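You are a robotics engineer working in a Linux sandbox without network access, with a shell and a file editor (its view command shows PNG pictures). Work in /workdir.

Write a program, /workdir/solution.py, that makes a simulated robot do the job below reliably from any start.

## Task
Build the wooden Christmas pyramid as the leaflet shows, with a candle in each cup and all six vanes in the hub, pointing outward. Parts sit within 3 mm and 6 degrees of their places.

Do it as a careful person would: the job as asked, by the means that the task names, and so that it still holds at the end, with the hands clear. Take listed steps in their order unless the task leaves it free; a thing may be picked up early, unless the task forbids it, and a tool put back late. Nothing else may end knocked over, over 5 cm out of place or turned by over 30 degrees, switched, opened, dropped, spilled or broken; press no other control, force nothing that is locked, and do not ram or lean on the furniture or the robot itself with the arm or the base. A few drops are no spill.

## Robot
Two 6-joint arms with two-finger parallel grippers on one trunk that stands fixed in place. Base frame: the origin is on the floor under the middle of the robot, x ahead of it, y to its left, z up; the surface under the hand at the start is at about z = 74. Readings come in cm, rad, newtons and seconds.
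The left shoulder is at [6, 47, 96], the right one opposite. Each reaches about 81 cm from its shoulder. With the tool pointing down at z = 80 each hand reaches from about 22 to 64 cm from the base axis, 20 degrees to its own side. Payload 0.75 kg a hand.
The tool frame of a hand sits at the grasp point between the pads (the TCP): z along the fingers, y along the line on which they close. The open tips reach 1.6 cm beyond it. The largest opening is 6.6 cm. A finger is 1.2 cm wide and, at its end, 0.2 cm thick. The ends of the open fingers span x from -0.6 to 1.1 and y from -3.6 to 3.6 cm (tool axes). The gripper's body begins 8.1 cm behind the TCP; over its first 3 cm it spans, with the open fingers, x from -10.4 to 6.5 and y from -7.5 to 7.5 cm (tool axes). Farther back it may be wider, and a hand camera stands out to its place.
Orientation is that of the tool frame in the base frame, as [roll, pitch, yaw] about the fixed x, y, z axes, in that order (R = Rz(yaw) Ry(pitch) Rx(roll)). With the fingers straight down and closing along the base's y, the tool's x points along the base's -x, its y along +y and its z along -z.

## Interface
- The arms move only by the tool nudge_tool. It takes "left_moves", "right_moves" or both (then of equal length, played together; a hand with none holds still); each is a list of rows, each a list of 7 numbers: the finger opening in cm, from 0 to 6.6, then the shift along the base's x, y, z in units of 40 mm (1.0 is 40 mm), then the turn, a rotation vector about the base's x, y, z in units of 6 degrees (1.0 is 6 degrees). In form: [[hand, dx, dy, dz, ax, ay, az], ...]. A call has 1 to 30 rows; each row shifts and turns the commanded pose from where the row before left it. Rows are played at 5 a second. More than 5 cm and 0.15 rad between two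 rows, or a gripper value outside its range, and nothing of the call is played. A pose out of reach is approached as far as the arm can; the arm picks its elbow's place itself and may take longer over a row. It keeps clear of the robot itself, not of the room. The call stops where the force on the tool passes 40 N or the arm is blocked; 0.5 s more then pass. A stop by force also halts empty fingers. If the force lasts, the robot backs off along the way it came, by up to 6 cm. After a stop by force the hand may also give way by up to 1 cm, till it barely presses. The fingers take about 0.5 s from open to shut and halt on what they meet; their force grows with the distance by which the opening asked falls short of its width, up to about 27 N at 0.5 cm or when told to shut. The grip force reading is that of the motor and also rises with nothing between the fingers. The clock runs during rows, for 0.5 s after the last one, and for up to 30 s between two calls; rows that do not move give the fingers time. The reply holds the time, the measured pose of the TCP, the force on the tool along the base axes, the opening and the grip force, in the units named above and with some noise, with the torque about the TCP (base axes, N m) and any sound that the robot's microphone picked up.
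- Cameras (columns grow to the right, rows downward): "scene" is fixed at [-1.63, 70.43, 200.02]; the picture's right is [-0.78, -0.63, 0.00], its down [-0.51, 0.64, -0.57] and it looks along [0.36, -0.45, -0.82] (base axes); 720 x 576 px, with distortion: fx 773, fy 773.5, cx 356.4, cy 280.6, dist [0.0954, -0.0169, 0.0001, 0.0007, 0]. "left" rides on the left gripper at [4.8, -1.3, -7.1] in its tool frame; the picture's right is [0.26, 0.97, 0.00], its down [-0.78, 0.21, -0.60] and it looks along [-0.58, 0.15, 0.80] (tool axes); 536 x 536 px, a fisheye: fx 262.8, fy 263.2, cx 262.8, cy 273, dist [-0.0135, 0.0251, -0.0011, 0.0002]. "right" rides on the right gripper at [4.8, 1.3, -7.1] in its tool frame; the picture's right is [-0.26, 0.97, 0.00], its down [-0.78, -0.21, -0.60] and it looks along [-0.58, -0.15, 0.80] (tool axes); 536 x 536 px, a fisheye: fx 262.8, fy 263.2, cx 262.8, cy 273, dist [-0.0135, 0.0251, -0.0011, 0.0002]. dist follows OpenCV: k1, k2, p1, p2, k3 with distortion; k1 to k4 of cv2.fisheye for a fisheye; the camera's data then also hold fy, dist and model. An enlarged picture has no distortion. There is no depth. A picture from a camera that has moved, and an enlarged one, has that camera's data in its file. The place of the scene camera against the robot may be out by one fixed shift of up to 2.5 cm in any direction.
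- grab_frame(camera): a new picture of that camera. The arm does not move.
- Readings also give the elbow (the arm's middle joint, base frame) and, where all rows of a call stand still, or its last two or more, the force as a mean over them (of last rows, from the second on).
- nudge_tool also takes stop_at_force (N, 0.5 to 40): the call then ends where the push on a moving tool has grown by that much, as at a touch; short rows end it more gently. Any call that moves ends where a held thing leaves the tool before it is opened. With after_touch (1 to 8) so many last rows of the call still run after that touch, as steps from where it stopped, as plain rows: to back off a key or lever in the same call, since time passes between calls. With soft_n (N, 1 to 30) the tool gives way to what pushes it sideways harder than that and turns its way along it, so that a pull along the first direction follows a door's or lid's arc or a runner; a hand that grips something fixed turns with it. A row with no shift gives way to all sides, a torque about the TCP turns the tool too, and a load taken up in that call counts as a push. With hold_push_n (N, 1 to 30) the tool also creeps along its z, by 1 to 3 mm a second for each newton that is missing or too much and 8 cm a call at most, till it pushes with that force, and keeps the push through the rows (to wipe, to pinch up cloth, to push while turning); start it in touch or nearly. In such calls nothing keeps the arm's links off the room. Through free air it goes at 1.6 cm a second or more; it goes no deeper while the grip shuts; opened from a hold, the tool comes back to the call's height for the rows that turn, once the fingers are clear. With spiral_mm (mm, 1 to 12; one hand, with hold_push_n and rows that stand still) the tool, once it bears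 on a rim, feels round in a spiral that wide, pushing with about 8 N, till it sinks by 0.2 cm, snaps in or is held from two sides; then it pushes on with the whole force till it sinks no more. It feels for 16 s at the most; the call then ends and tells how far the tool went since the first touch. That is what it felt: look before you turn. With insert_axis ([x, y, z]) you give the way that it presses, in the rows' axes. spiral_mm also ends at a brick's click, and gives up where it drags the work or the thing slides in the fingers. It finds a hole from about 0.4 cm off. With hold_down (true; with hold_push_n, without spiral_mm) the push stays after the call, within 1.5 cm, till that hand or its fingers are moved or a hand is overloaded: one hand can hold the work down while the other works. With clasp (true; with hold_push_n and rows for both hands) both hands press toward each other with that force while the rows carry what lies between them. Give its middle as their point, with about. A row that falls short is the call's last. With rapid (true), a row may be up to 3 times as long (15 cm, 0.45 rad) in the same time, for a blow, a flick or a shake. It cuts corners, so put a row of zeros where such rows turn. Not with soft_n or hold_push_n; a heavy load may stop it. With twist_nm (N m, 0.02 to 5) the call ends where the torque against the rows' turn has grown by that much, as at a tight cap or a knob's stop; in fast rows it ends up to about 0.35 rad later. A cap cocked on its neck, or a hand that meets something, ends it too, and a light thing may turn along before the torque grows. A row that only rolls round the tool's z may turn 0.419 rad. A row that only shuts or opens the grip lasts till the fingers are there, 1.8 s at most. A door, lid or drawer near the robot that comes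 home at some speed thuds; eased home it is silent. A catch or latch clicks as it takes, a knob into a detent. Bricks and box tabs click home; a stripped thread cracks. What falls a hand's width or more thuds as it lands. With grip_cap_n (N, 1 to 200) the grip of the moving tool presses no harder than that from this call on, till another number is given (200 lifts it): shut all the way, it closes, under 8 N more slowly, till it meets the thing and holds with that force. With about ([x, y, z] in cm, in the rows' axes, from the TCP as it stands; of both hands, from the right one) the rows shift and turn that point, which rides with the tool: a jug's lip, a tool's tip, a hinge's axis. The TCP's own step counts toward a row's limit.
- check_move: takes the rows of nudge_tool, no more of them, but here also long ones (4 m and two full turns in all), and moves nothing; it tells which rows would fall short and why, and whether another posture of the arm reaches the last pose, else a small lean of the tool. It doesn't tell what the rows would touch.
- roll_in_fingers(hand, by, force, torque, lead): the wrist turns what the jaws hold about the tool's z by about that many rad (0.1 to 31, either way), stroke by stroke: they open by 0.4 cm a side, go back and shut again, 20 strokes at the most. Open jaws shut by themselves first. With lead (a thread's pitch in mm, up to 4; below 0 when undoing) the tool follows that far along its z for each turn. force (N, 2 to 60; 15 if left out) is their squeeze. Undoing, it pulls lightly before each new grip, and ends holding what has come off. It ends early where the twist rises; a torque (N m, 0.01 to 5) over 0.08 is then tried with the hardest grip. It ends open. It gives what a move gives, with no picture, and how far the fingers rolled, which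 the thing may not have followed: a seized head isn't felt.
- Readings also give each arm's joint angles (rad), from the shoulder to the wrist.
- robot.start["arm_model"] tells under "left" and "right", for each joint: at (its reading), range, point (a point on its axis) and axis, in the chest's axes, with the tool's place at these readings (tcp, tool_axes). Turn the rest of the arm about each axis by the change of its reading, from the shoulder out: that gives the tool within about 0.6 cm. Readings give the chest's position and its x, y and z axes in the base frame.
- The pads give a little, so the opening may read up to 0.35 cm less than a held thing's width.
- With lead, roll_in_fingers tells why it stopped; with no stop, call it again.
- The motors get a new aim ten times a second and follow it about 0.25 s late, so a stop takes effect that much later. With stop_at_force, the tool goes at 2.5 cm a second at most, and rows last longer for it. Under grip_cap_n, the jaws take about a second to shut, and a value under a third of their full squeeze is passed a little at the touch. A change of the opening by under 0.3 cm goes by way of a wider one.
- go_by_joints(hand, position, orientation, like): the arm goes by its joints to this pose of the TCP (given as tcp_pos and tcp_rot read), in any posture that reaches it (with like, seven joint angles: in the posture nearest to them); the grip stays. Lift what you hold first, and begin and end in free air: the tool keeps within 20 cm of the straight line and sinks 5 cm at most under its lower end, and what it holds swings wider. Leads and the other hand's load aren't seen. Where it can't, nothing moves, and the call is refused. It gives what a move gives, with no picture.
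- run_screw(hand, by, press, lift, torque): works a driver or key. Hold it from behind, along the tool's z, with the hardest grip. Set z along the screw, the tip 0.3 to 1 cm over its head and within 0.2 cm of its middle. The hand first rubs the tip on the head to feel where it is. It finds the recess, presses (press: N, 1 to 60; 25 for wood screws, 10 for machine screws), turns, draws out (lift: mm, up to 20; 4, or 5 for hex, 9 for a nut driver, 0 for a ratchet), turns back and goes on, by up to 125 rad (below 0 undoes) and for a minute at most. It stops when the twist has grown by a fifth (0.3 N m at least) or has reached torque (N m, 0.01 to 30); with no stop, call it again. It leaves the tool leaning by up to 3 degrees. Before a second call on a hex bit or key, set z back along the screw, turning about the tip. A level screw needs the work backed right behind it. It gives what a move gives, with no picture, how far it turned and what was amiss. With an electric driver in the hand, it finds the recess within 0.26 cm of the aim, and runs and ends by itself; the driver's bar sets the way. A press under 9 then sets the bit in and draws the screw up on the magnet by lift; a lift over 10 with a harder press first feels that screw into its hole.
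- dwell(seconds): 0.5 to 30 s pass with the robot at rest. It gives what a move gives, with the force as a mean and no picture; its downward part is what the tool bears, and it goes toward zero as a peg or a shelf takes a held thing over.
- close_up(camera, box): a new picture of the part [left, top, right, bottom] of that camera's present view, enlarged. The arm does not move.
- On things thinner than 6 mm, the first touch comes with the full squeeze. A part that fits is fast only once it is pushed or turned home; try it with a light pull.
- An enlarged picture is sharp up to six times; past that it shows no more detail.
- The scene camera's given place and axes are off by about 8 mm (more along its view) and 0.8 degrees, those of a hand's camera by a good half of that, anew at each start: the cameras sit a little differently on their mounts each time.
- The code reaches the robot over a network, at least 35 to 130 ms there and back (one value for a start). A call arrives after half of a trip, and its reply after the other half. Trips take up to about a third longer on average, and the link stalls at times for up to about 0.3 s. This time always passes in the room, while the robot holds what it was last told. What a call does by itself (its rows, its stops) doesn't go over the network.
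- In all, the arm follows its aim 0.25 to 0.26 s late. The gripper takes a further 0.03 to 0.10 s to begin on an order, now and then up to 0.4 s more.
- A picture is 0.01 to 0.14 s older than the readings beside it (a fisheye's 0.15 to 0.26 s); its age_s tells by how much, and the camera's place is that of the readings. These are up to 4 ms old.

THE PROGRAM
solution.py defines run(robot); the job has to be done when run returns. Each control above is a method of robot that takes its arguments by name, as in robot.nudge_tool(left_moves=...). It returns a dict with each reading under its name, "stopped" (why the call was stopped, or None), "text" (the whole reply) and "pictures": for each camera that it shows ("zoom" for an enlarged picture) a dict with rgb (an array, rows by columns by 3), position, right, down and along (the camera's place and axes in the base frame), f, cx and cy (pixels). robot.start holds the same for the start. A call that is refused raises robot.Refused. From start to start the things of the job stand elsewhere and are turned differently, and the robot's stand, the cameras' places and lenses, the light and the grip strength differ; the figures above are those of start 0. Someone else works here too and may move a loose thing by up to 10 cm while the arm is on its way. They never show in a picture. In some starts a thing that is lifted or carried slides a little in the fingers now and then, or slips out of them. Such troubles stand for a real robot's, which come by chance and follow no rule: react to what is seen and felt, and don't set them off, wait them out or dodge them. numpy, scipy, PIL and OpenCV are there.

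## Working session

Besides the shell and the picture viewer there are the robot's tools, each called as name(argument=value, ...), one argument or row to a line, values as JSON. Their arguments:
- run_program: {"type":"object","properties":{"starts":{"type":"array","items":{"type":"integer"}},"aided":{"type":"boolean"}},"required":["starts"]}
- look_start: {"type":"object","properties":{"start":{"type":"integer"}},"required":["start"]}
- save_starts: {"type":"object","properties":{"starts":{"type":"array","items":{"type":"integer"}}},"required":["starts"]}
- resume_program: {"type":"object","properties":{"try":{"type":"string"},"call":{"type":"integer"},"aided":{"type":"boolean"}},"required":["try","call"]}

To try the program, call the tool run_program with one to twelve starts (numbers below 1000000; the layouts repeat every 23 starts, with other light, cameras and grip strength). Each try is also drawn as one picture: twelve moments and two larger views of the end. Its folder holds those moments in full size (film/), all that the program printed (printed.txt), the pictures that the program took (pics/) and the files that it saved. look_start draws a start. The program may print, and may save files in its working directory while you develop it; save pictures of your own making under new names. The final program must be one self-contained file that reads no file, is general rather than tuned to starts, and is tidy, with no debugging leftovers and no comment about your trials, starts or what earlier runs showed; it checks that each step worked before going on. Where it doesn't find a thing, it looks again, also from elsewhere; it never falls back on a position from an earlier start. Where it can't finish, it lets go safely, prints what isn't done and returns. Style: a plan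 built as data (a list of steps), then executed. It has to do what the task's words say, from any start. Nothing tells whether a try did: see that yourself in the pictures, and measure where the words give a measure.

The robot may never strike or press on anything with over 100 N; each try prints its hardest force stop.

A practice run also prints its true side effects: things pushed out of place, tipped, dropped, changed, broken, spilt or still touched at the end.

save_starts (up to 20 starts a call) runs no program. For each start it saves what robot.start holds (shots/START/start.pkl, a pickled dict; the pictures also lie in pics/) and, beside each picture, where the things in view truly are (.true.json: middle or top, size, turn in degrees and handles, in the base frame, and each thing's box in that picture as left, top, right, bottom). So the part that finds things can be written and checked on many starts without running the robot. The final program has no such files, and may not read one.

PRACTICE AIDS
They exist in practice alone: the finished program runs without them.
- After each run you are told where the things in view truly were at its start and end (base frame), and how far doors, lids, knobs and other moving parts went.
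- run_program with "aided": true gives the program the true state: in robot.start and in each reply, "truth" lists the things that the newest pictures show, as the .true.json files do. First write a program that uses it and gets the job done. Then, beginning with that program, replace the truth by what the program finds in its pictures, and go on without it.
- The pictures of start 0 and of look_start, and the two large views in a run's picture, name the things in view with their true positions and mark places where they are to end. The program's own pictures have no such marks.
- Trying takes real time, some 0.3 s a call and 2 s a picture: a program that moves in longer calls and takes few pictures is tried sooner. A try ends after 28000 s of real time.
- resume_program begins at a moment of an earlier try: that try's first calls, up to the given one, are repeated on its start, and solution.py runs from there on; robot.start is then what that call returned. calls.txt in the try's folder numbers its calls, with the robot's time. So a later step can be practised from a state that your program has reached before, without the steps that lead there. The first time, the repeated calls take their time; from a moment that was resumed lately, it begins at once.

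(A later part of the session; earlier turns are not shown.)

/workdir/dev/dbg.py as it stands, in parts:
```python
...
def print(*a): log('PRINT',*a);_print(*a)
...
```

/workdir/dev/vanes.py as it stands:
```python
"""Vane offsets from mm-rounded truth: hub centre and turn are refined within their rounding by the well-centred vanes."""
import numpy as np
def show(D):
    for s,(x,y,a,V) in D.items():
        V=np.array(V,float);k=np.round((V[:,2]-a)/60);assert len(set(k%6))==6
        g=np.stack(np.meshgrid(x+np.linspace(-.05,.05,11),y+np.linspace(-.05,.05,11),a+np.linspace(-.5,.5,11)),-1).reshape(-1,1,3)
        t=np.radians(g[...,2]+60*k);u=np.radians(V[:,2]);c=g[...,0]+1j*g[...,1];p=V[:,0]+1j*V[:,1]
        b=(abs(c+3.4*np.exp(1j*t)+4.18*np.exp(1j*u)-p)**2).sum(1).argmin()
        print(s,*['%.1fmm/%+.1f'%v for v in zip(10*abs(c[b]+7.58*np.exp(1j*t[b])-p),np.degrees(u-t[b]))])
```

run_program(
  starts=[448,449,450,451,452,453,454,455,456,457,458,459],
)

```text
start 448: the program ran to its end; ended at 1868 s after 1267 calls; force stops 0; side effects: none; picture: runs/049_start448/film.png
truly, at the start (base frame, cm): pyramid base middle [52.4, 0.5, 83.0], turned -93.0 degrees; small red candle middle [34.1, 32.6, 78.1], turned -96.0 degrees; small red candle middle [33.7, 28.6, 78.1], turned -96.0 degrees; small red candle middle [33.3, 24.7, 78.1], turned -96.0 degrees; small red candle middle [32.9, 20.7, 78.1], turned -96.0 degrees; carousel spindle middle [51.5, 20.4, 83.4], turned -130.0 degrees; turned fir middle [31.7, 10.7, 78.0], turned 111.0 degrees; red crossbar middle [64.7, 22.0, 74.6], turned -109.0 degrees; fan hub middle [57.9, -35.0, 76.6], turned -163.0 degrees; fan vane middle [43.2, -19.2, 76.6], turned -1.0 degrees; fan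 vane middle [33.6, -13.1, 75.0], turned -172.0 degrees; fan vane middle [62.0, -19.8, 75.0], turned 106.0 degrees; fan vane middle [47.3, -33.5, 75.0], turned -97.0 degrees; fan vane middle [33.5, -26.5, 75.0], turned -104.0 degrees; fan vane middle [39.1, -45.7, 76.1], turned 67.0 degrees; candle block middle [33.5, 26.7, 75.0], turned -96.0 degrees
truly, at the end (base frame, cm): pyramid base middle [48.5, 0.5, 83.0], turned -84.0 degrees; small red candle middle [41.3, 6.2, 79.8], turned 154.0 degrees; small red candle middle [54.2, 7.7, 79.8], turned 141.0 degrees; small red candle middle [55.7, -5.2, 79.8], turned -119.0 degrees; small red candle middle [42.7, -6.7, 79.8], turned 153.0 degrees; carousel spindle middle [48.5, 0.5, 86.1], turned -120.0 degrees; turned fir middle [48.5, 0.5, 82.6], turned -80.0 degrees; red crossbar middle [48.5, 0.6, 91.1], turned -84.0 degrees; fan hub middle [48.5, 0.5, 95.8], turned 90.0 degrees; fan vane middle [42.0, -3.3, 95.5], turned -150.0 degrees; fan vane middle [41.8, 4.1, 95.5], turned 153.0 degrees; fan vane middle [55.0, 4.3, 95.5], turned 30.0 degrees; fan vane middle [48.5, 8.1, 95.5], turned 90.0 degrees; fan vane middle [55.1, -3.1, 95.5], turned -28.0 degrees; fan vane middle [48.5, -7.1, 95.5], turned -90.0 degrees; vane block middle [38.8, -31.6, 75.3], turned -90.0 degrees
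The pyramid is built.

start 449: the program ran to its end; ended at 1612 s after 1107 calls; force stops 0; side effects: none; picture: runs/049_start449/film.png
truly, at the start (base frame, cm): pyramid base middle [50.2, 2.2, 83.0], turned -100.0 degrees; small red candle middle [34.3, 36.8, 78.1], turned -87.0 degrees; small red candle middle [34.5, 32.8, 78.1], turned -87.0 degrees; small red candle middle [34.7, 28.8, 78.1], turned -87.0 degrees; small red candle middle [34.9, 24.8, 78.1], turned -87.0 degrees; carousel spindle middle [46.4, 41.3, 83.9], turned 80.0 degrees; turned fir middle [43.3, 22.7, 78.0], turned 42.0 degrees; red crossbar middle [73.9, 32.3, 74.6], turned -40.0 degrees; fan hub middle [54.8, -20.3, 76.6], turned 129.0 degrees; fan vane middle [42.0, -13.9, 75.0], turned -31.0 degrees; fan vane middle [31.4, -31.2, 75.0], turned -106.0 degrees; fan vane middle [65.3, -20.1, 75.0], turned 89.0 degrees; fan vane middle [41.2, -31.5, 76.6], turned 0.0 degrees; fan vane middle [54.5, -38.5, 75.0], turned 159.0 degrees; fan vane middle [55.5, -53.7, 75.0], turned 24.0 degrees; vane block middle [37.0, -29.0, 75.3], turned -90.0 degrees
truly, at the end (base frame, cm): pyramid base middle [50.2, 2.2, 83.0], turned -100.0 degrees; small red candle middle [42.8, -3.1, 79.8], turned 38.0 degrees; small red candle middle [55.6, -5.3, 79.8], turned -129.0 degrees; small red candle middle [57.8, 7.5, 79.8], turned 95.0 degrees; small red candle middle [44.9, 9.7, 79.8], turned -68.0 degrees; carousel spindle middle [50.2, 2.2, 86.1], turned 177.0 degrees; turned fir middle [50.2, 2.2, 82.6], turned 150.0 degrees; red crossbar middle [50.3, 2.2, 91.1], turned -100.0 degrees; fan hub middle [50.2, 2.1, 95.8], turned -106.0 degrees; fan vane middle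 [52.4, 9.4, 95.5], turned 73.0 degrees; fan vane middle [44.9, 7.6, 95.5], turned 134.0 degrees; fan vane middle [48.2, -5.2, 95.5], turned -106.0 degrees; fan vane middle [42.9, 0.1, 95.5], turned -164.0 degrees; fan vane middle [57.6, 4.0, 95.5], turned 14.0 degrees; fan vane middle [55.5, -3.3, 95.5], turned -46.0 degrees; candle block middle [34.6, 30.8, 75.0], turned -87.0 degrees
The pyramid is built.

start 450: the program ran to its end; ended at 1834 s after 1238 calls; force stops 0; side effects: none; picture: runs/049_start450/film.png
truly, at the start (base frame, cm): pyramid base middle [55.5, -1.4, 83.0], turned 106.0 degrees; small red candle middle [33.7, 28.2, 78.1], turned -83.0 degrees; small red candle middle [34.1, 24.2, 78.1], turned -83.0 degrees; small red candle middle [34.6, 20.2, 78.1], turned -83.0 degrees; small red candle middle [35.0, 16.2, 78.1], turned -83.0 degrees; carousel spindle middle [65.6, 33.2, 83.4], turned -29.0 degrees; turned fir middle [36.7, -2.7, 78.0], turned 6.0 degrees; red crossbar middle [62.3, 16.8, 74.6], turned 10.0 degrees; fan hub middle [63.1, -25.6, 76.6], turned 24.0 degrees; fan vane middle [47.0, -27.7, 75.0], turned 75.0 degrees; fan vane middle [35.4, -17.5, 75.0], turned 59.0 degrees; fan vane middle [40.0, -57.2, 75.0], turned -162.0 degrees; fan vane middle [64.3, -38.4, 75.0], turned -46.0 degrees; fan vane middle [46.2, -44.1, 75.0], turned 80.0 degrees; fan vane middle [54.1, -41.1, 75.0], turned -93.0 degrees; vane block middle [37.1, -32.3, 75.3], turned -99.0 degrees
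truly, at the end (base frame, cm): pyramid base middle [47.7, -3.9, 83.0], turned 114.0 degrees; small red candle middle [39.2, -0.7, 79.8], turned -141.0 degrees; small red candle middle [56.4, -7.2, 79.8], turned -53.0 degrees; small red candle middle [51.1, 4.6, 79.8], turned 24.0 degrees; small red candle middle [44.5, -12.5, 79.8], turned 174.0 degrees; carousel spindle middle [47.7, -3.9, 86.1], turned -32.0 degrees; turned fir middle [47.7, -3.8, 82.6], turned -63.0 degrees; red crossbar middle [47.7, -4.0, 91.1], turned -66.0 degrees; fan hub middle [47.7, -3.9, 95.8], turned -94.0 degrees; fan vane middle [54.6, -0.6, 95.5], turned 26.0 degrees; fan vane middle [48.3, 3.7, 95.5], turned 86.0 degrees; fan vane middle [47.2, -11.4, 95.5], turned -94.0 degrees; fan vane middle [41.5, 0.4, 95.5], turned 146.0 degrees; fan vane middle [54.0, -8.1, 95.5], turned -34.0 degrees; fan vane middle [40.9, -7.2, 95.5], turned -154.0 degrees; vane block middle [37.1, -32.3, 75.3], turned -99.0 degrees
Setback: the vane is not where it was
The pyramid is built.

start 451: the program ran to its end; ended at 1516 s after 1087 calls; force stops 0; side effects: none; picture: runs/049_start451/film.png
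truly, at the start (base frame, cm): pyramid base middle [40.2, 11.8, 83.0], turned -74.0 degrees; small red candle middle [30.1, 44.4, 78.1], turned -83.0 degrees; small red candle middle [30.6, 40.4, 78.1], turned -83.0 degrees; small red candle middle [31.1, 36.5, 78.1], turned -83.0 degrees; small red candle middle [31.6, 32.5, 78.1], turned -83.0 degrees; carousel spindle middle [61.9, 51.2, 83.4], turned 171.0 degrees; turned fir middle [42.2, 47.6, 78.0], turned -52.0 degrees; red crossbar middle [59.2, 19.0, 74.6], turned 99.0 degrees; fan hub middle [55.9, -9.1, 76.6], turned -85.0 degrees; fan vane middle [44.4, -7.6, 75.0], turned -12.0 degrees; fan vane middle [32.3, -45.8, 75.0], turned -96.0 degrees; fan vane middle [35.4, -17.4, 76.6], turned 3.0 degrees; fan vane middle [47.2, -19.3, 75.0], turned 23.0 degrees; fan vane middle [57.7, -29.2, 75.0], turned 20.0 degrees; fan vane middle [44.0, -36.3, 75.0], turned -34.0 degrees; vane block middle [31.4, -20.2, 75.3], turned -87.0 degrees
truly, at the end (base frame, cm): pyramid base middle [40.2, 11.8, 83.0], turned -74.0 degrees; small red candle middle [32.2, 16.3, 79.8], turned 165.0 degrees; small red candle middle [35.7, 3.7, 79.8], turned 167.0 degrees; small red candle middle [48.2, 7.2, 79.8], turned -14.0 degrees; small red candle middle [44.7, 19.8, 79.8], turned -77.0 degrees; carousel spindle middle [40.2, 11.8, 86.1], turned 95.0 degrees; turned fir middle [40.2, 11.8, 82.6], turned 71.0 degrees; red crossbar middle [40.2, 11.8, 91.1], turned 106.0 degrees; fan hub middle [40.1, 11.7, 95.8], turned 107.0 degrees; fan vane middle [47.5, 10.1, 95.5], turned -13.0 degrees; fan vane middle [45.3, 17.3, 95.5], turned 47.0 degrees; fan vane middle [35.0, 6.2, 95.5], turned -132.0 degrees; fan vane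 middle [42.5, 4.6, 95.5], turned -71.0 degrees; fan vane middle [32.7, 13.2, 95.5], turned 170.0 degrees; fan vane middle [37.9, 19.0, 95.5], turned 107.0 degrees; candle block middle [30.9, 38.5, 75.0], turned -83.0 degrees
Setback: the left arm stopped in row 7 (left hand): the held thing left the tool; the commanded pose is now the measured one
The pyramid is built.

start 452: the program ran to its end; ended at 1678 s after 1103 calls; force stops 0; side effects: none; picture: runs/049_start452/film.png
truly, at the start (base frame, cm): pyramid base middle [54.4, 6.8, 83.0], turned 1.0 degrees; small red candle middle [35.3, 42.2, 78.1], turned -83.0 degrees; small red candle middle [35.7, 38.3, 78.1], turned -83.0 degrees; small red candle middle [36.2, 34.3, 78.1], turned -83.0 degrees; small red candle middle [36.6, 30.3, 78.1], turned -83.0 degrees; carousel spindle middle [69.5, 44.1, 83.9], turned -14.0 degrees; turned fir middle [55.8, 26.3, 78.0], turned 130.0 degrees; red crossbar middle [71.2, 28.2, 74.6], turned -48.0 degrees; fan hub middle [54.2, -16.5, 76.6], turned -66.0 degrees; fan vane middle [37.2, -3.5, 75.0], turned -132.0 degrees; fan vane middle [34.8, 16.9, 75.0], turned 165.0 degrees; fan vane middle [42.7, -29.3, 75.0], turned 85.0 degrees; fan vane middle [54.1, -40.1, 75.0], turned -9.0 degrees; fan vane middle [32.2, -22.6, 75.0], turned -98.0 degrees; fan vane middle [54.0, -35.8, 75.0], turned 172.0 degrees; vane block middle [37.0, -24.0, 75.3], turned -90.0 degrees
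truly, at the end (base frame, cm): pyramid base middle [52.1, 6.7, 83.0], turned -10.0 degrees; small red candle middle [44.7, 1.3, 79.8], turned 95.0 degrees; small red candle middle [46.8, 14.2, 79.8], turned -69.0 degrees; small red candle middle [59.7, 12.0, 79.8], turned 36.0 degrees; small red candle middle [57.5, -0.8, 79.8], turned 22.0 degrees; carousel spindle middle [52.1, 6.7, 86.1], turned -45.0 degrees; turned fir middle [52.2, 6.7, 82.6], turned 129.0 degrees; red crossbar middle [52.2, 6.6, 91.1], turned -10.0 degrees; fan hub middle [52.1, 6.7, 95.8], turned 123.0 degrees; fan vane middle [56.2, 0.4, 95.5], turned -57.0 degrees; fan vane middle [55.6, 13.5, 95.5], turned 63.0 degrees; fan vane middle [59.7, 7.1, 95.5], turned 3.0 degrees; fan vane middle [48.0, 13.1, 95.5], turned 123.0 degrees; fan vane middle [48.7, 0.0, 95.5], turned -116.0 degrees; fan vane middle [44.5, 6.2, 95.5], turned -175.0 degrees; candle block middle [36.1, 36.3, 75.0], turned -83.0 degrees
Setback: the fir is not where it was
The pyramid is built.

start 453: the program ran to its end; ended at 1420 s after 1014 calls; force stops 0; side effects: none; picture: runs/049_start453/film.png
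truly, at the start (base frame, cm): pyramid base middle [47.0, 5.0, 83.0], turned -90.0 degrees; small red candle middle [27.3, 33.6, 78.1], turned -82.0 degrees; small red candle middle [27.9, 29.7, 78.1], turned -82.0 degrees; small red candle middle [28.4, 25.7, 78.1], turned -82.0 degrees; small red candle middle [29.0, 21.8, 78.1], turned -82.0 degrees; carousel spindle middle [40.2, 24.2, 83.9], turned -150.0 degrees; turned fir middle [63.6, 12.7, 78.0], turned 80.0 degrees; red crossbar middle [67.2, 33.2, 74.6], turned 17.0 degrees; fan hub middle [57.9, -19.6, 76.6], turned 51.0 degrees; fan vane middle [30.1, 1.9, 75.0], turned -137.0 degrees; fan vane middle [46.8, -13.8, 75.0], turned -82.0 degrees; fan vane middle [62.1, -31.8, 75.0], turned -36.0 degrees; fan vane middle [35.4, -25.0, 76.6], turned 2.0 degrees; fan vane middle [48.5, -32.8, 75.0], turned -30.0 degrees; fan vane middle [35.7, -35.0, 76.6], turned 2.0 degrees; vane block middle [31.1, -22.6, 75.3], turned -88.0 degrees
truly, at the end (base frame, cm): pyramid base middle [47.0, 5.0, 83.0], turned -90.0 degrees; small red candle middle [40.6, 11.5, 79.8], turned 178.0 degrees; small red candle middle [53.6, -1.6, 79.8], turned -70.0 degrees; small red candle middle [40.5, -1.5, 79.8], turned -164.0 degrees; small red candle middle [53.6, 11.5, 79.8], turned 60.0 degrees; carousel spindle middle [47.0, 4.9, 86.1], turned 173.0 degrees; turned fir middle [47.1, 5.0, 82.6], turned 132.0 degrees; red crossbar middle [47.1, 5.0, 91.1], turned -90.0 degrees; fan hub middle [47.1, 5.0, 95.8], turned -101.0 degrees; fan vane middle [39.9, 2.6, 95.5], turned -161.0 degrees; fan vane middle [48.7, 12.4, 95.5], turned 76.0 degrees; fan vane middle [54.3, 7.4, 95.5], turned 19.0 degrees; fan vane middle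 [45.5, -2.4, 95.5], turned -101.0 degrees; fan vane middle [52.7, 0.0, 95.5], turned -41.0 degrees; fan vane middle [41.4, 10.0, 95.5], turned 139.0 degrees; candle block middle [28.2, 27.5, 75.0], turned -82.0 degrees
The pyramid is built.

start 454: the program ran to its end; ended at 2291 s after 1432 calls; force stops 0; side effects: none; picture: runs/049_start454/film.png
truly, at the start (base frame, cm): pyramid base middle [59.5, 6.6, 83.0], turned 89.0 degrees; small red candle middle [39.5, 41.6, 78.1], turned -86.0 degrees; small red candle middle [39.8, 37.6, 78.1], turned -86.0 degrees; small red candle middle [40.1, 33.7, 78.1], turned -86.0 degrees; small red candle middle [40.4, 29.7, 78.1], turned -86.0 degrees; carousel spindle middle [50.5, 35.0, 84.4], turned -98.0 degrees; turned fir middle [58.2, 23.2, 78.0], turned -99.0 degrees; red crossbar middle [66.7, 34.4, 74.6], turned -89.0 degrees; fan hub middle [63.0, -12.2, 76.6], turned 170.0 degrees; fan vane middle [49.2, -12.6, 76.6], turned -3.0 degrees; fan vane middle [51.7, -22.2, 75.0], turned -10.0 degrees; fan vane middle [38.0, -18.1, 75.0], turned -101.0 degrees; fan vane middle [72.8, -29.6, 75.0], turned 169.0 degrees; fan vane middle [38.1, 6.5, 75.0], turned 51.0 degrees; fan vane middle [47.7, -47.2, 75.0], turned -128.0 degrees; vane block middle [44.3, -24.9, 75.3], turned -93.0 degrees
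truly, at the end (base frame, cm): pyramid base middle [52.5, 0.9, 83.0], turned 83.0 degrees; small red candle middle [58.2, -6.3, 79.8], turned -94.0 degrees; small red candle middle [59.7, 6.6, 79.8], turned -67.0 degrees; small red candle middle [45.3, -4.8, 79.8], turned 144.0 degrees; small red candle middle [46.8, 8.1, 79.8], turned -98.0 degrees; carousel spindle middle [52.5, 0.9, 86.1], turned 143.0 degrees; turned fir middle [52.5, 0.8, 82.6], turned -41.0 degrees; red crossbar middle [52.5, 0.9, 91.1], turned -97.0 degrees; fan hub middle [52.5, 0.9, 95.8], turned 20.0 degrees; fan vane middle [45.4, -1.8, 95.5], turned -159.0 degrees; fan vane middle [46.7, 5.7, 95.5], turned 140.0 degrees; fan vane middle [51.3, -6.6, 95.5], turned -100.0 degrees; fan vane middle [59.6, 3.5, 95.4], turned 20.0 degrees; fan vane middle [53.9, 8.3, 95.5], turned 79.0 degrees; fan vane middle [58.3, -4.0, 95.5], turned -39.0 degrees; candle block middle [39.9, 35.6, 75.0], turned -85.0 degrees
Setback: the vane is not where it was
Setback: the vane is not where it was
Setback: the vane is not where it was
The pyramid is built.

start 455: the program ran to its end; ended at 1690 s after 1101 calls; force stops 0; side effects: none; picture: runs/049_start455/film.png
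truly, at the start (base frame, cm): pyramid base middle [52.0, -5.0, 83.0], turned -90.0 degrees; small red candle middle [34.9, 28.7, 78.1], turned -90.0 degrees; small red candle middle [35.0, 24.7, 78.1], turned -90.0 degrees; small red candle middle [35.0, 20.7, 78.1], turned -90.0 degrees; small red candle middle [35.0, 16.7, 78.1], turned -90.0 degrees; carousel spindle middle [49.7, 33.5, 83.4], turned 138.0 degrees; turned fir middle [36.0, 2.2, 78.0], turned -19.0 degrees; red crossbar middle [65.8, 16.1, 74.6], turned 142.0 degrees; fan hub middle [61.9, -24.2, 76.6], turned -158.0 degrees; fan vane middle [40.1, -21.4, 76.6], turned 13.0 degrees; fan vane middle [41.2, -26.3, 76.6], turned 13.0 degrees; fan vane middle [60.2, -40.2, 75.0], turned 33.0 degrees; fan vane middle [43.4, -36.0, 76.6], turned 13.0 degrees; fan vane middle [33.6, -8.4, 75.0], turned 18.0 degrees; fan vane middle [37.5, -55.0, 75.0], turned 136.0 degrees; vane block middle [38.8, -34.5, 75.3], turned -77.0 degrees
truly, at the end (base frame, cm): pyramid base middle [52.0, -5.0, 83.0], turned -90.0 degrees; small red candle middle [45.5, -11.5, 79.8], turned 105.0 degrees; small red candle middle [58.6, -11.5, 79.8], turned -107.0 degrees; small red candle middle [58.6, 1.5, 79.8], turned -15.0 degrees; small red candle middle [45.6, 1.5, 79.8], turned -135.0 degrees; carousel spindle middle [52.1, -5.0, 86.1], turned 28.0 degrees; turned fir middle [52.1, -5.1, 82.6], turned -137.0 degrees; red crossbar middle [52.1, -5.0, 91.1], turned 90.0 degrees; fan hub middle [52.1, -5.0, 95.8], turned 71.0 degrees; fan vane middle [44.6, -6.3, 95.5], turned -172.0 degrees; fan vane middle [47.1, 0.7, 95.5], turned 131.0 degrees; fan vane middle [59.5, -3.6, 95.5], turned 11.0 degrees; fan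 vane middle [49.6, -12.2, 95.5], turned -109.0 degrees; fan vane middle [54.5, 2.1, 95.5], turned 71.0 degrees; fan vane middle [57.1, -10.8, 95.5], turned -49.0 degrees; vane block middle [38.7, -34.4, 75.3], turned -77.0 degrees
The pyramid is built.

start 456: the program ran to its end; ended at 1861 s after 1219 calls; force stops 0; side effects: none; picture: runs/049_start456/film.png
truly, at the start (base frame, cm): pyramid base middle [56.5, 1.6, 83.0], turned -114.0 degrees; small red candle middle [34.4, 27.4, 78.1], turned -92.0 degrees; small red candle middle [34.3, 23.4, 78.1], turned -92.0 degrees; small red candle middle [34.2, 19.4, 78.1], turned -92.0 degrees; small red candle middle [34.1, 15.4, 78.1], turned -92.0 degrees; carousel spindle middle [65.5, 34.7, 83.4], turned -60.0 degrees; turned fir middle [36.1, 7.4, 78.0], turned -179.0 degrees; red crossbar middle [44.7, 30.4, 74.6], turned -83.0 degrees; fan hub middle [57.0, -20.6, 76.6], turned 88.0 degrees; fan vane middle [32.1, -7.0, 75.0], turned 152.0 degrees; fan vane middle [41.2, -21.5, 76.6], turned 0.0 degrees; fan vane middle [47.0, -33.2, 75.0], turned 53.0 degrees; fan vane middle [66.4, -32.1, 75.0], turned 111.0 degrees; fan vane middle [30.1, -24.8, 75.0], turned 81.0 degrees; fan vane middle [44.7, -48.0, 75.0], turned -168.0 degrees; vane block middle [37.0, -29.0, 75.3], turned -90.0 degrees
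truly, at the end (base frame, cm): pyramid base middle [51.5, -0.1, 83.0], turned -87.0 degrees; small red candle middle [44.6, 6.1, 79.8], turned -131.0 degrees; small red candle middle [58.3, -6.2, 79.8], turned 78.0 degrees; small red candle middle [45.3, -7.0, 79.8], turned 108.0 degrees; small red candle middle [57.6, 6.8, 79.8], turned -72.0 degrees; carousel spindle middle [51.5, -0.1, 86.1], turned -86.0 degrees; turned fir middle [51.5, -0.1, 82.6], turned -19.0 degrees; red crossbar middle [51.5, 0.0, 91.1], turned -87.0 degrees; fan hub middle [51.5, -0.1, 95.8], turned -32.0 degrees; fan vane middle [45.1, 3.9, 95.5], turned 148.0 degrees; fan vane middle [44.9, -3.6, 95.5], turned -152.0 degrees; fan vane middle [51.5, -7.6, 95.5], turned -89.0 degrees; fan vane middle [58.2, 3.6, 95.5], turned 28.0 degrees; fan vane middle [58.0, -4.0, 95.5], turned -31.0 degrees; fan vane middle [51.7, 7.5, 95.5], turned 88.0 degrees; vane block middle [37.1, -28.8, 75.3], turned -90.0 degrees
The pyramid is built.

start 457: the program ran to its end; ended at 1944 s after 1281 calls; force stops 0; side effects: none; picture: runs/049_start457/film.png
truly, at the start (base frame, cm): pyramid base middle [54.0, -0.8, 83.0], turned -8.0 degrees; small red candle middle [34.5, 28.3, 78.1], turned -73.0 degrees; small red candle middle [35.7, 24.5, 78.1], turned -73.0 degrees; small red candle middle [36.9, 20.7, 78.1], turned -73.0 degrees; small red candle middle [38.1, 16.9, 78.1], turned -73.0 degrees; carousel spindle middle [56.9, 42.6, 83.4], turned 111.0 degrees; turned fir middle [48.9, 21.1, 78.0], turned -47.0 degrees; red crossbar middle [69.4, 27.4, 74.6], turned 100.0 degrees; fan hub middle [58.7, -22.9, 76.6], turned 164.0 degrees; fan vane middle [32.8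, -13.9, 75.0], turned -154.0 degrees; fan vane middle [61.1, -38.3, 75.0], turned 78.0 degrees; fan vane middle [43.7, -57.4, 75.0], turned 167.0 degrees; fan vane middle [45.7, -23.1, 75.0], turned 72.0 degrees; fan vane middle [34.6, -3.0, 75.0], turned 39.0 degrees; fan vane middle [54.1, -37.3, 75.0], turned -128.0 degrees; candle block middle [36.3, 22.6, 75.0], turned -73.0 degrees
truly, at the end (base frame, cm): pyramid base middle [54.1, -0.8, 83.0], turned -8.0 degrees; small red candle middle [61.5, 4.6, 79.8], turned 20.0 degrees; small red candle middle [59.6, -8.3, 79.8], turned -127.0 degrees; small red candle middle [46.7, -6.3, 79.8], turned 52.0 degrees; small red candle middle [48.6, 6.6, 79.8], turned -83.0 degrees; carousel spindle middle [54.1, -0.9, 86.1], turned -68.0 degrees; turned fir middle [54.0, -0.9, 82.6], turned 175.0 degrees; red crossbar middle [54.1, -0.8, 91.1], turned -8.0 degrees; fan hub middle [54.1, -0.8, 95.8], turned -46.0 degrees; fan vane middle [46.8, -2.9, 95.6], turned -163.0 degrees; fan vane middle [48.8, 4.6, 95.5], turned 135.0 degrees; fan vane middle [59.4, -6.3, 95.4], turned -46.0 degrees; fan vane middle [61.5, 1.0, 95.4], turned 14.0 degrees; fan vane middle [52.1, -8.1, 95.5], turned -106.0 degrees; fan vane middle [56.3, 6.4, 95.5], turned 72.0 degrees; vane block middle [37.0, -29.0, 75.3], turned -90.0 degrees
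Setback: the hub is not where it was
The pyramid is built.

start 458: the program ran to its end; ended at 1863 s after 1258 calls; force stops 0; side effects: none; picture: runs/049_start458/film.png
truly, at the start (base frame, cm): pyramid base middle [49.8, -5.7, 83.0], turned 80.0 degrees; small red candle middle [34.0, 30.8, 78.1], turned -94.0 degrees; small red candle middle [33.8, 26.8, 78.1], turned -94.0 degrees; small red candle middle [33.5, 22.8, 78.1], turned -94.0 degrees; small red candle middle [33.2, 18.8, 78.1], turned -94.0 degrees; carousel spindle middle [47.4, 25.5, 84.4], turned -96.0 degrees; turned fir middle [39.2, 39.4, 78.0], turned -53.0 degrees; red crossbar middle [53.8, 16.6, 74.6], turned 178.0 degrees; fan hub middle [30.4, -12.1, 76.6], turned 85.0 degrees; fan vane middle [25.5, -27.8, 75.0], turned 87.0 degrees; fan vane middle [30.5, 1.7, 75.0], turned -62.0 degrees; fan vane middle [53.9, -57.6, 75.0], turned -129.0 degrees; fan vane middle [41.0, -41.9, 75.0], turned -178.0 degrees; fan vane middle [50.8, -25.6, 75.0], turned 100.0 degrees; fan vane middle [28.1, -48.5, 75.0], turned -92.0 degrees; candle block middle [33.6, 24.8, 75.0], turned -94.0 degrees
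truly, at the end (base frame, cm): pyramid base middle [45.9, -6.4, 83.0], turned 70.0 degrees; small red candle middle [37.6, -10.3, 79.8], turned -17.0 degrees; small red candle middle [54.3, -2.6, 79.8], turned 100.0 degrees; small red candle middle [49.9, -14.7, 79.8], turned -97.0 degrees; small red candle middle [42.0, 1.9, 79.8], turned -98.0 degrees; carousel spindle middle [46.0, -6.4, 86.1], turned 16.0 degrees; turned fir middle [45.9, -6.4, 82.6], turned 90.0 degrees; red crossbar middle [46.0, -6.5, 91.1], turned 70.0 degrees; fan hub middle [46.0, -6.4, 95.8], turned 177.0 degrees; fan vane middle [49.6, -13.1, 95.5], turned -62.0 degrees; fan vane middle [38.4, -6.1, 95.5], turned 177.0 degrees; fan vane middle [53.6, -6.7, 95.5], turned -3.0 degrees; fan vane middle [42.1, -12.9, 95.5], turned -120.0 degrees; fan vane middle [50.1, 0.0, 95.5], turned 57.0 degrees; fan vane middle [42.4, 0.3, 95.5], turned 118.0 degrees; vane block middle [32.5, -34.0, 75.3], turned -88.0 degrees
The pyramid is built.

start 459: the program ran to its end; ended at 1950 s after 1262 calls; force stops 0; side effects: none; picture: runs/049_start459/film.png
truly, at the start (base frame, cm): pyramid base middle [51.4, 0.7, 83.0], turned -93.0 degrees; small red candle middle [33.3, 27.8, 78.1], turned -95.0 degrees; small red candle middle [32.9, 23.8, 78.1], turned -95.0 degrees; small red candle middle [32.6, 19.9, 78.1], turned -95.0 degrees; small red candle middle [32.2, 15.9, 78.1], turned -95.0 degrees; carousel spindle middle [47.0, 20.4, 83.9], turned -72.0 degrees; turned fir middle [41.5, 42.7, 78.0], turned 41.0 degrees; red crossbar middle [66.5, 22.6, 74.6], turned 86.0 degrees; fan hub middle [62.7, -29.6, 76.6], turned 7.0 degrees; fan vane middle [32.7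, -46.7, 75.0], turned -93.0 degrees; fan vane middle [34.1, -9.5, 75.0], turned -139.0 degrees; fan vane middle [31.2, 4.6, 75.0], turned 76.0 degrees; fan vane middle [62.9, -17.8, 75.0], turned -21.0 degrees; fan vane middle [41.2, -36.5, 76.6], turned 0.0 degrees; fan vane middle [54.3, -44.0, 75.0], turned 144.0 degrees; vane block middle [37.0, -29.0, 75.3], turned -90.0 degrees
truly, at the end (base frame, cm): pyramid base middle [51.4, 0.7, 83.0], turned -93.0 degrees; small red candle middle [57.5, -6.1, 79.8], turned 178.0 degrees; small red candle middle [58.2, 6.8, 79.8], turned 102.0 degrees; small red candle middle [45.2, 7.6, 79.8], turned -96.0 degrees; small red candle middle [44.6, -5.5, 79.8], turned -2.0 degrees; carousel spindle middle [51.4, 0.7, 86.1], turned 52.0 degrees; turned fir middle [51.5, 0.7, 82.6], turned -79.0 degrees; red crossbar middle [51.4, 0.7, 91.1], turned 87.0 degrees; fan hub middle [51.4, 0.7, 95.8], turned 99.0 degrees; fan vane middle [52.6, -6.7, 95.5], turned -81.0 degrees; fan vane middle [57.3, 5.5, 95.5], turned 39.0 degrees; fan vane middle [58.5, -2.0, 95.5], turned -21.0 degrees; fan vane middle [45.6, -4.1, 95.5], turned -139.0 degrees; fan vane middle [50.2, 8.2, 95.5], turned 99.0 degrees; fan vane middle [44.3, 3.2, 95.5], turned 162.0 degrees; vane block middle [37.3, -28.8, 75.3], turned -89.0 degrees
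The pyramid is built.
```

```bash
cd /workdir && cat > /tmp/m3.py <<'EOF'
import sys;sys.path.insert(0,'/workdir/dev')
from vanes import show
import numpy as np
def raw(D):
    for s,(x,y,a,V) in D.items():
        V=np.array(V,float);k=np.round((V[:,2]-a)/60);t=np.radians(a+60*k)
        print(s,'raw max mm %.1f'%(10*np.hypot(x+7.58*np.cos(t)-V[:,0],y+7.58*np.sin(t)-V[:,1])).max(),'deg',abs(V[:,2]-a-60*k).max())
D={448:(48.5,.5,90,[(42,-3.3,-150),(41.8,4.1,153),(55,4.3,30),(48.5,8.1,90),(55.1,-3.1,-28),(48.5,-7.1,-90)]),
449:(50.2,2.1,-106,[(52.4,9.4,73),(44.9,7.6,134),(48.2,-5.2,-106),(42.9,.1,-164),(57.6,4,14),(55.5,-3.3,-46)]),
450:(47.7,-3.9,-94,[(54.6,-.6,26),(48.3,3.7,86),(47.2,-11.4,-94),(41.5,.4,146),(54,-8.1,-34),(40.9,-7.2,-154)]),
451:(40.1,11.7,107,[(47.5,10.1,-13),(45.3,17.3,47),(35,6.2,-132),(42.5,4.6,-71),(32.7,13.2,170),(37.9,19,107)]),
452:(52.1,6.7,123,[(56.2,.4,-57),(55.6,13.5,63),(59.7,7.1,3),(48,13.1,123),(48.7,0,-116),(44.5,6.2,-175)]),
453:(47.1,5,-101,[(39.9,2.6,-161),(48.7,12.4,76),(54.3,7.4,19),(45.5,-2.4,-101),(52.7,0,-41),(41.4,10,139)]),
454:(52.5,.9,20,[(45.4,-1.8,-159),(46.7,5.7,140),(51.3,-6.6,-100),(59.6,3.5,20),(53.9,8.3,79),(58.3,-4,-39)]),
455:(52.1,-5,71,[(44.6,-6.3,-172),(47.1,.7,131),(59.5,-3.6,11),(49.6,-12.2,-109),(54.5,2.1,71),(57.1,-10.8,-49)]),
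456:(51.5,-.1,-32,[(45.1,3.9,148),(44.9,-3.6,-152),(51.5,-7.6,-89),(58.2,3.6,28),(58,-4,-31),(51.7,7.5,88)]),
457:(54.1,-.8,-46,[(46.8,-2.9,-163),(48.8,4.6,135),(59.4,-6.3,-46),(61.5,1,14),(52.1,-8.1,-106),(56.3,6.4,72)]),
458:(46,-6.4,177,[(49.6,-13.1,-62),(38.4,-6.1,177),(53.6,-6.7,-3),(42.1,-12.9,-120),(50.1,0,57),(42.4,.3,118)]),
459:(51.4,.7,99,[(52.6,-6.7,-81),(57.3,5.5,39),(58.5,-2,-21),(45.6,-4.1,-139),(50.2,8.2,99),(44.3,3.2,162)])}
if __name__=='__main__': show(D);raw(D)
EOF
python3 /tmp/m3.py; md5sum solution.py
```

```text
448 0.5mm/-0.4 1.8mm/+2.6 0.5mm/-0.4 0.6mm/-0.4 1.4mm/+1.6 0.5mm/-0.4
449 1.5mm/-1.5 0.7mm/-0.5 0.3mm/-0.5 1.3mm/+1.5 0.4mm/-0.5 0.5mm/-0.5
450 0.1mm/+0.5 0.5mm/+0.5 0.5mm/+0.5 0.2mm/+0.5 0.6mm/+0.5 0.7mm/+0.5
451 0.3mm/-0.3 0.4mm/-0.3 0.2mm/+0.7 1.4mm/+1.7 2.2mm/+2.7 0.3mm/-0.3
452 0.5mm/+0.5 0.3mm/+0.5 0.3mm/+0.5 0.5mm/+0.5 1.0mm/+1.5 2.2mm/+2.5
453 0.4mm/+0.5 1.4mm/-2.5 0.6mm/+0.5 0.4mm/+0.5 0.3mm/+0.5 0.4mm/+0.5
454 0.2mm/+0.7 0.2mm/-0.3 0.7mm/-0.3 0.3mm/-0.3 1.1mm/-1.3 0.4mm/+0.7
455 2.1mm/-3.1 0.4mm/-0.1 0.1mm/-0.1 0.3mm/-0.1 0.3mm/-0.1 0.6mm/-0.1
456 0.4mm/-0.5 0.8mm/-0.5 1.8mm/+2.5 0.4mm/-0.5 0.2mm/+0.5 0.3mm/-0.5
457 2.0mm/+2.7 0.4mm/+0.7 0.5mm/-0.3 0.5mm/-0.3 0.3mm/-0.3 1.4mm/-2.3
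458 1.0mm/+0.5 0.4mm/-0.5 0.4mm/-0.5 2.0mm/+2.5 0.3mm/-0.5 1.0mm/+0.5
459 0.5mm/+0.0 0.1mm/+0.0 0.3mm/+0.0 1.1mm/+2.0 0.4mm/+0.0 2.6mm/+3.0
448 raw max mm 2.3 deg 3.0
449 raw max mm 1.8 deg 2.0
450 raw max mm 1.0 deg 0.0
451 raw max mm 2.4 deg 3.0
452 raw max mm 1.1 deg 2.0
453 raw max mm 1.6 deg 3.0
454 raw max mm 1.2 deg 1.0
455 raw max mm 1.6 deg 3.0
456 raw max mm 2.8 deg 3.0
457 raw max mm 2.7 deg 3.0
458 raw max mm 2.7 deg 3.0
459 raw max mm 2.2 deg 3.0
ccebca754b2deecc150832fe8609d854  solution.py
```

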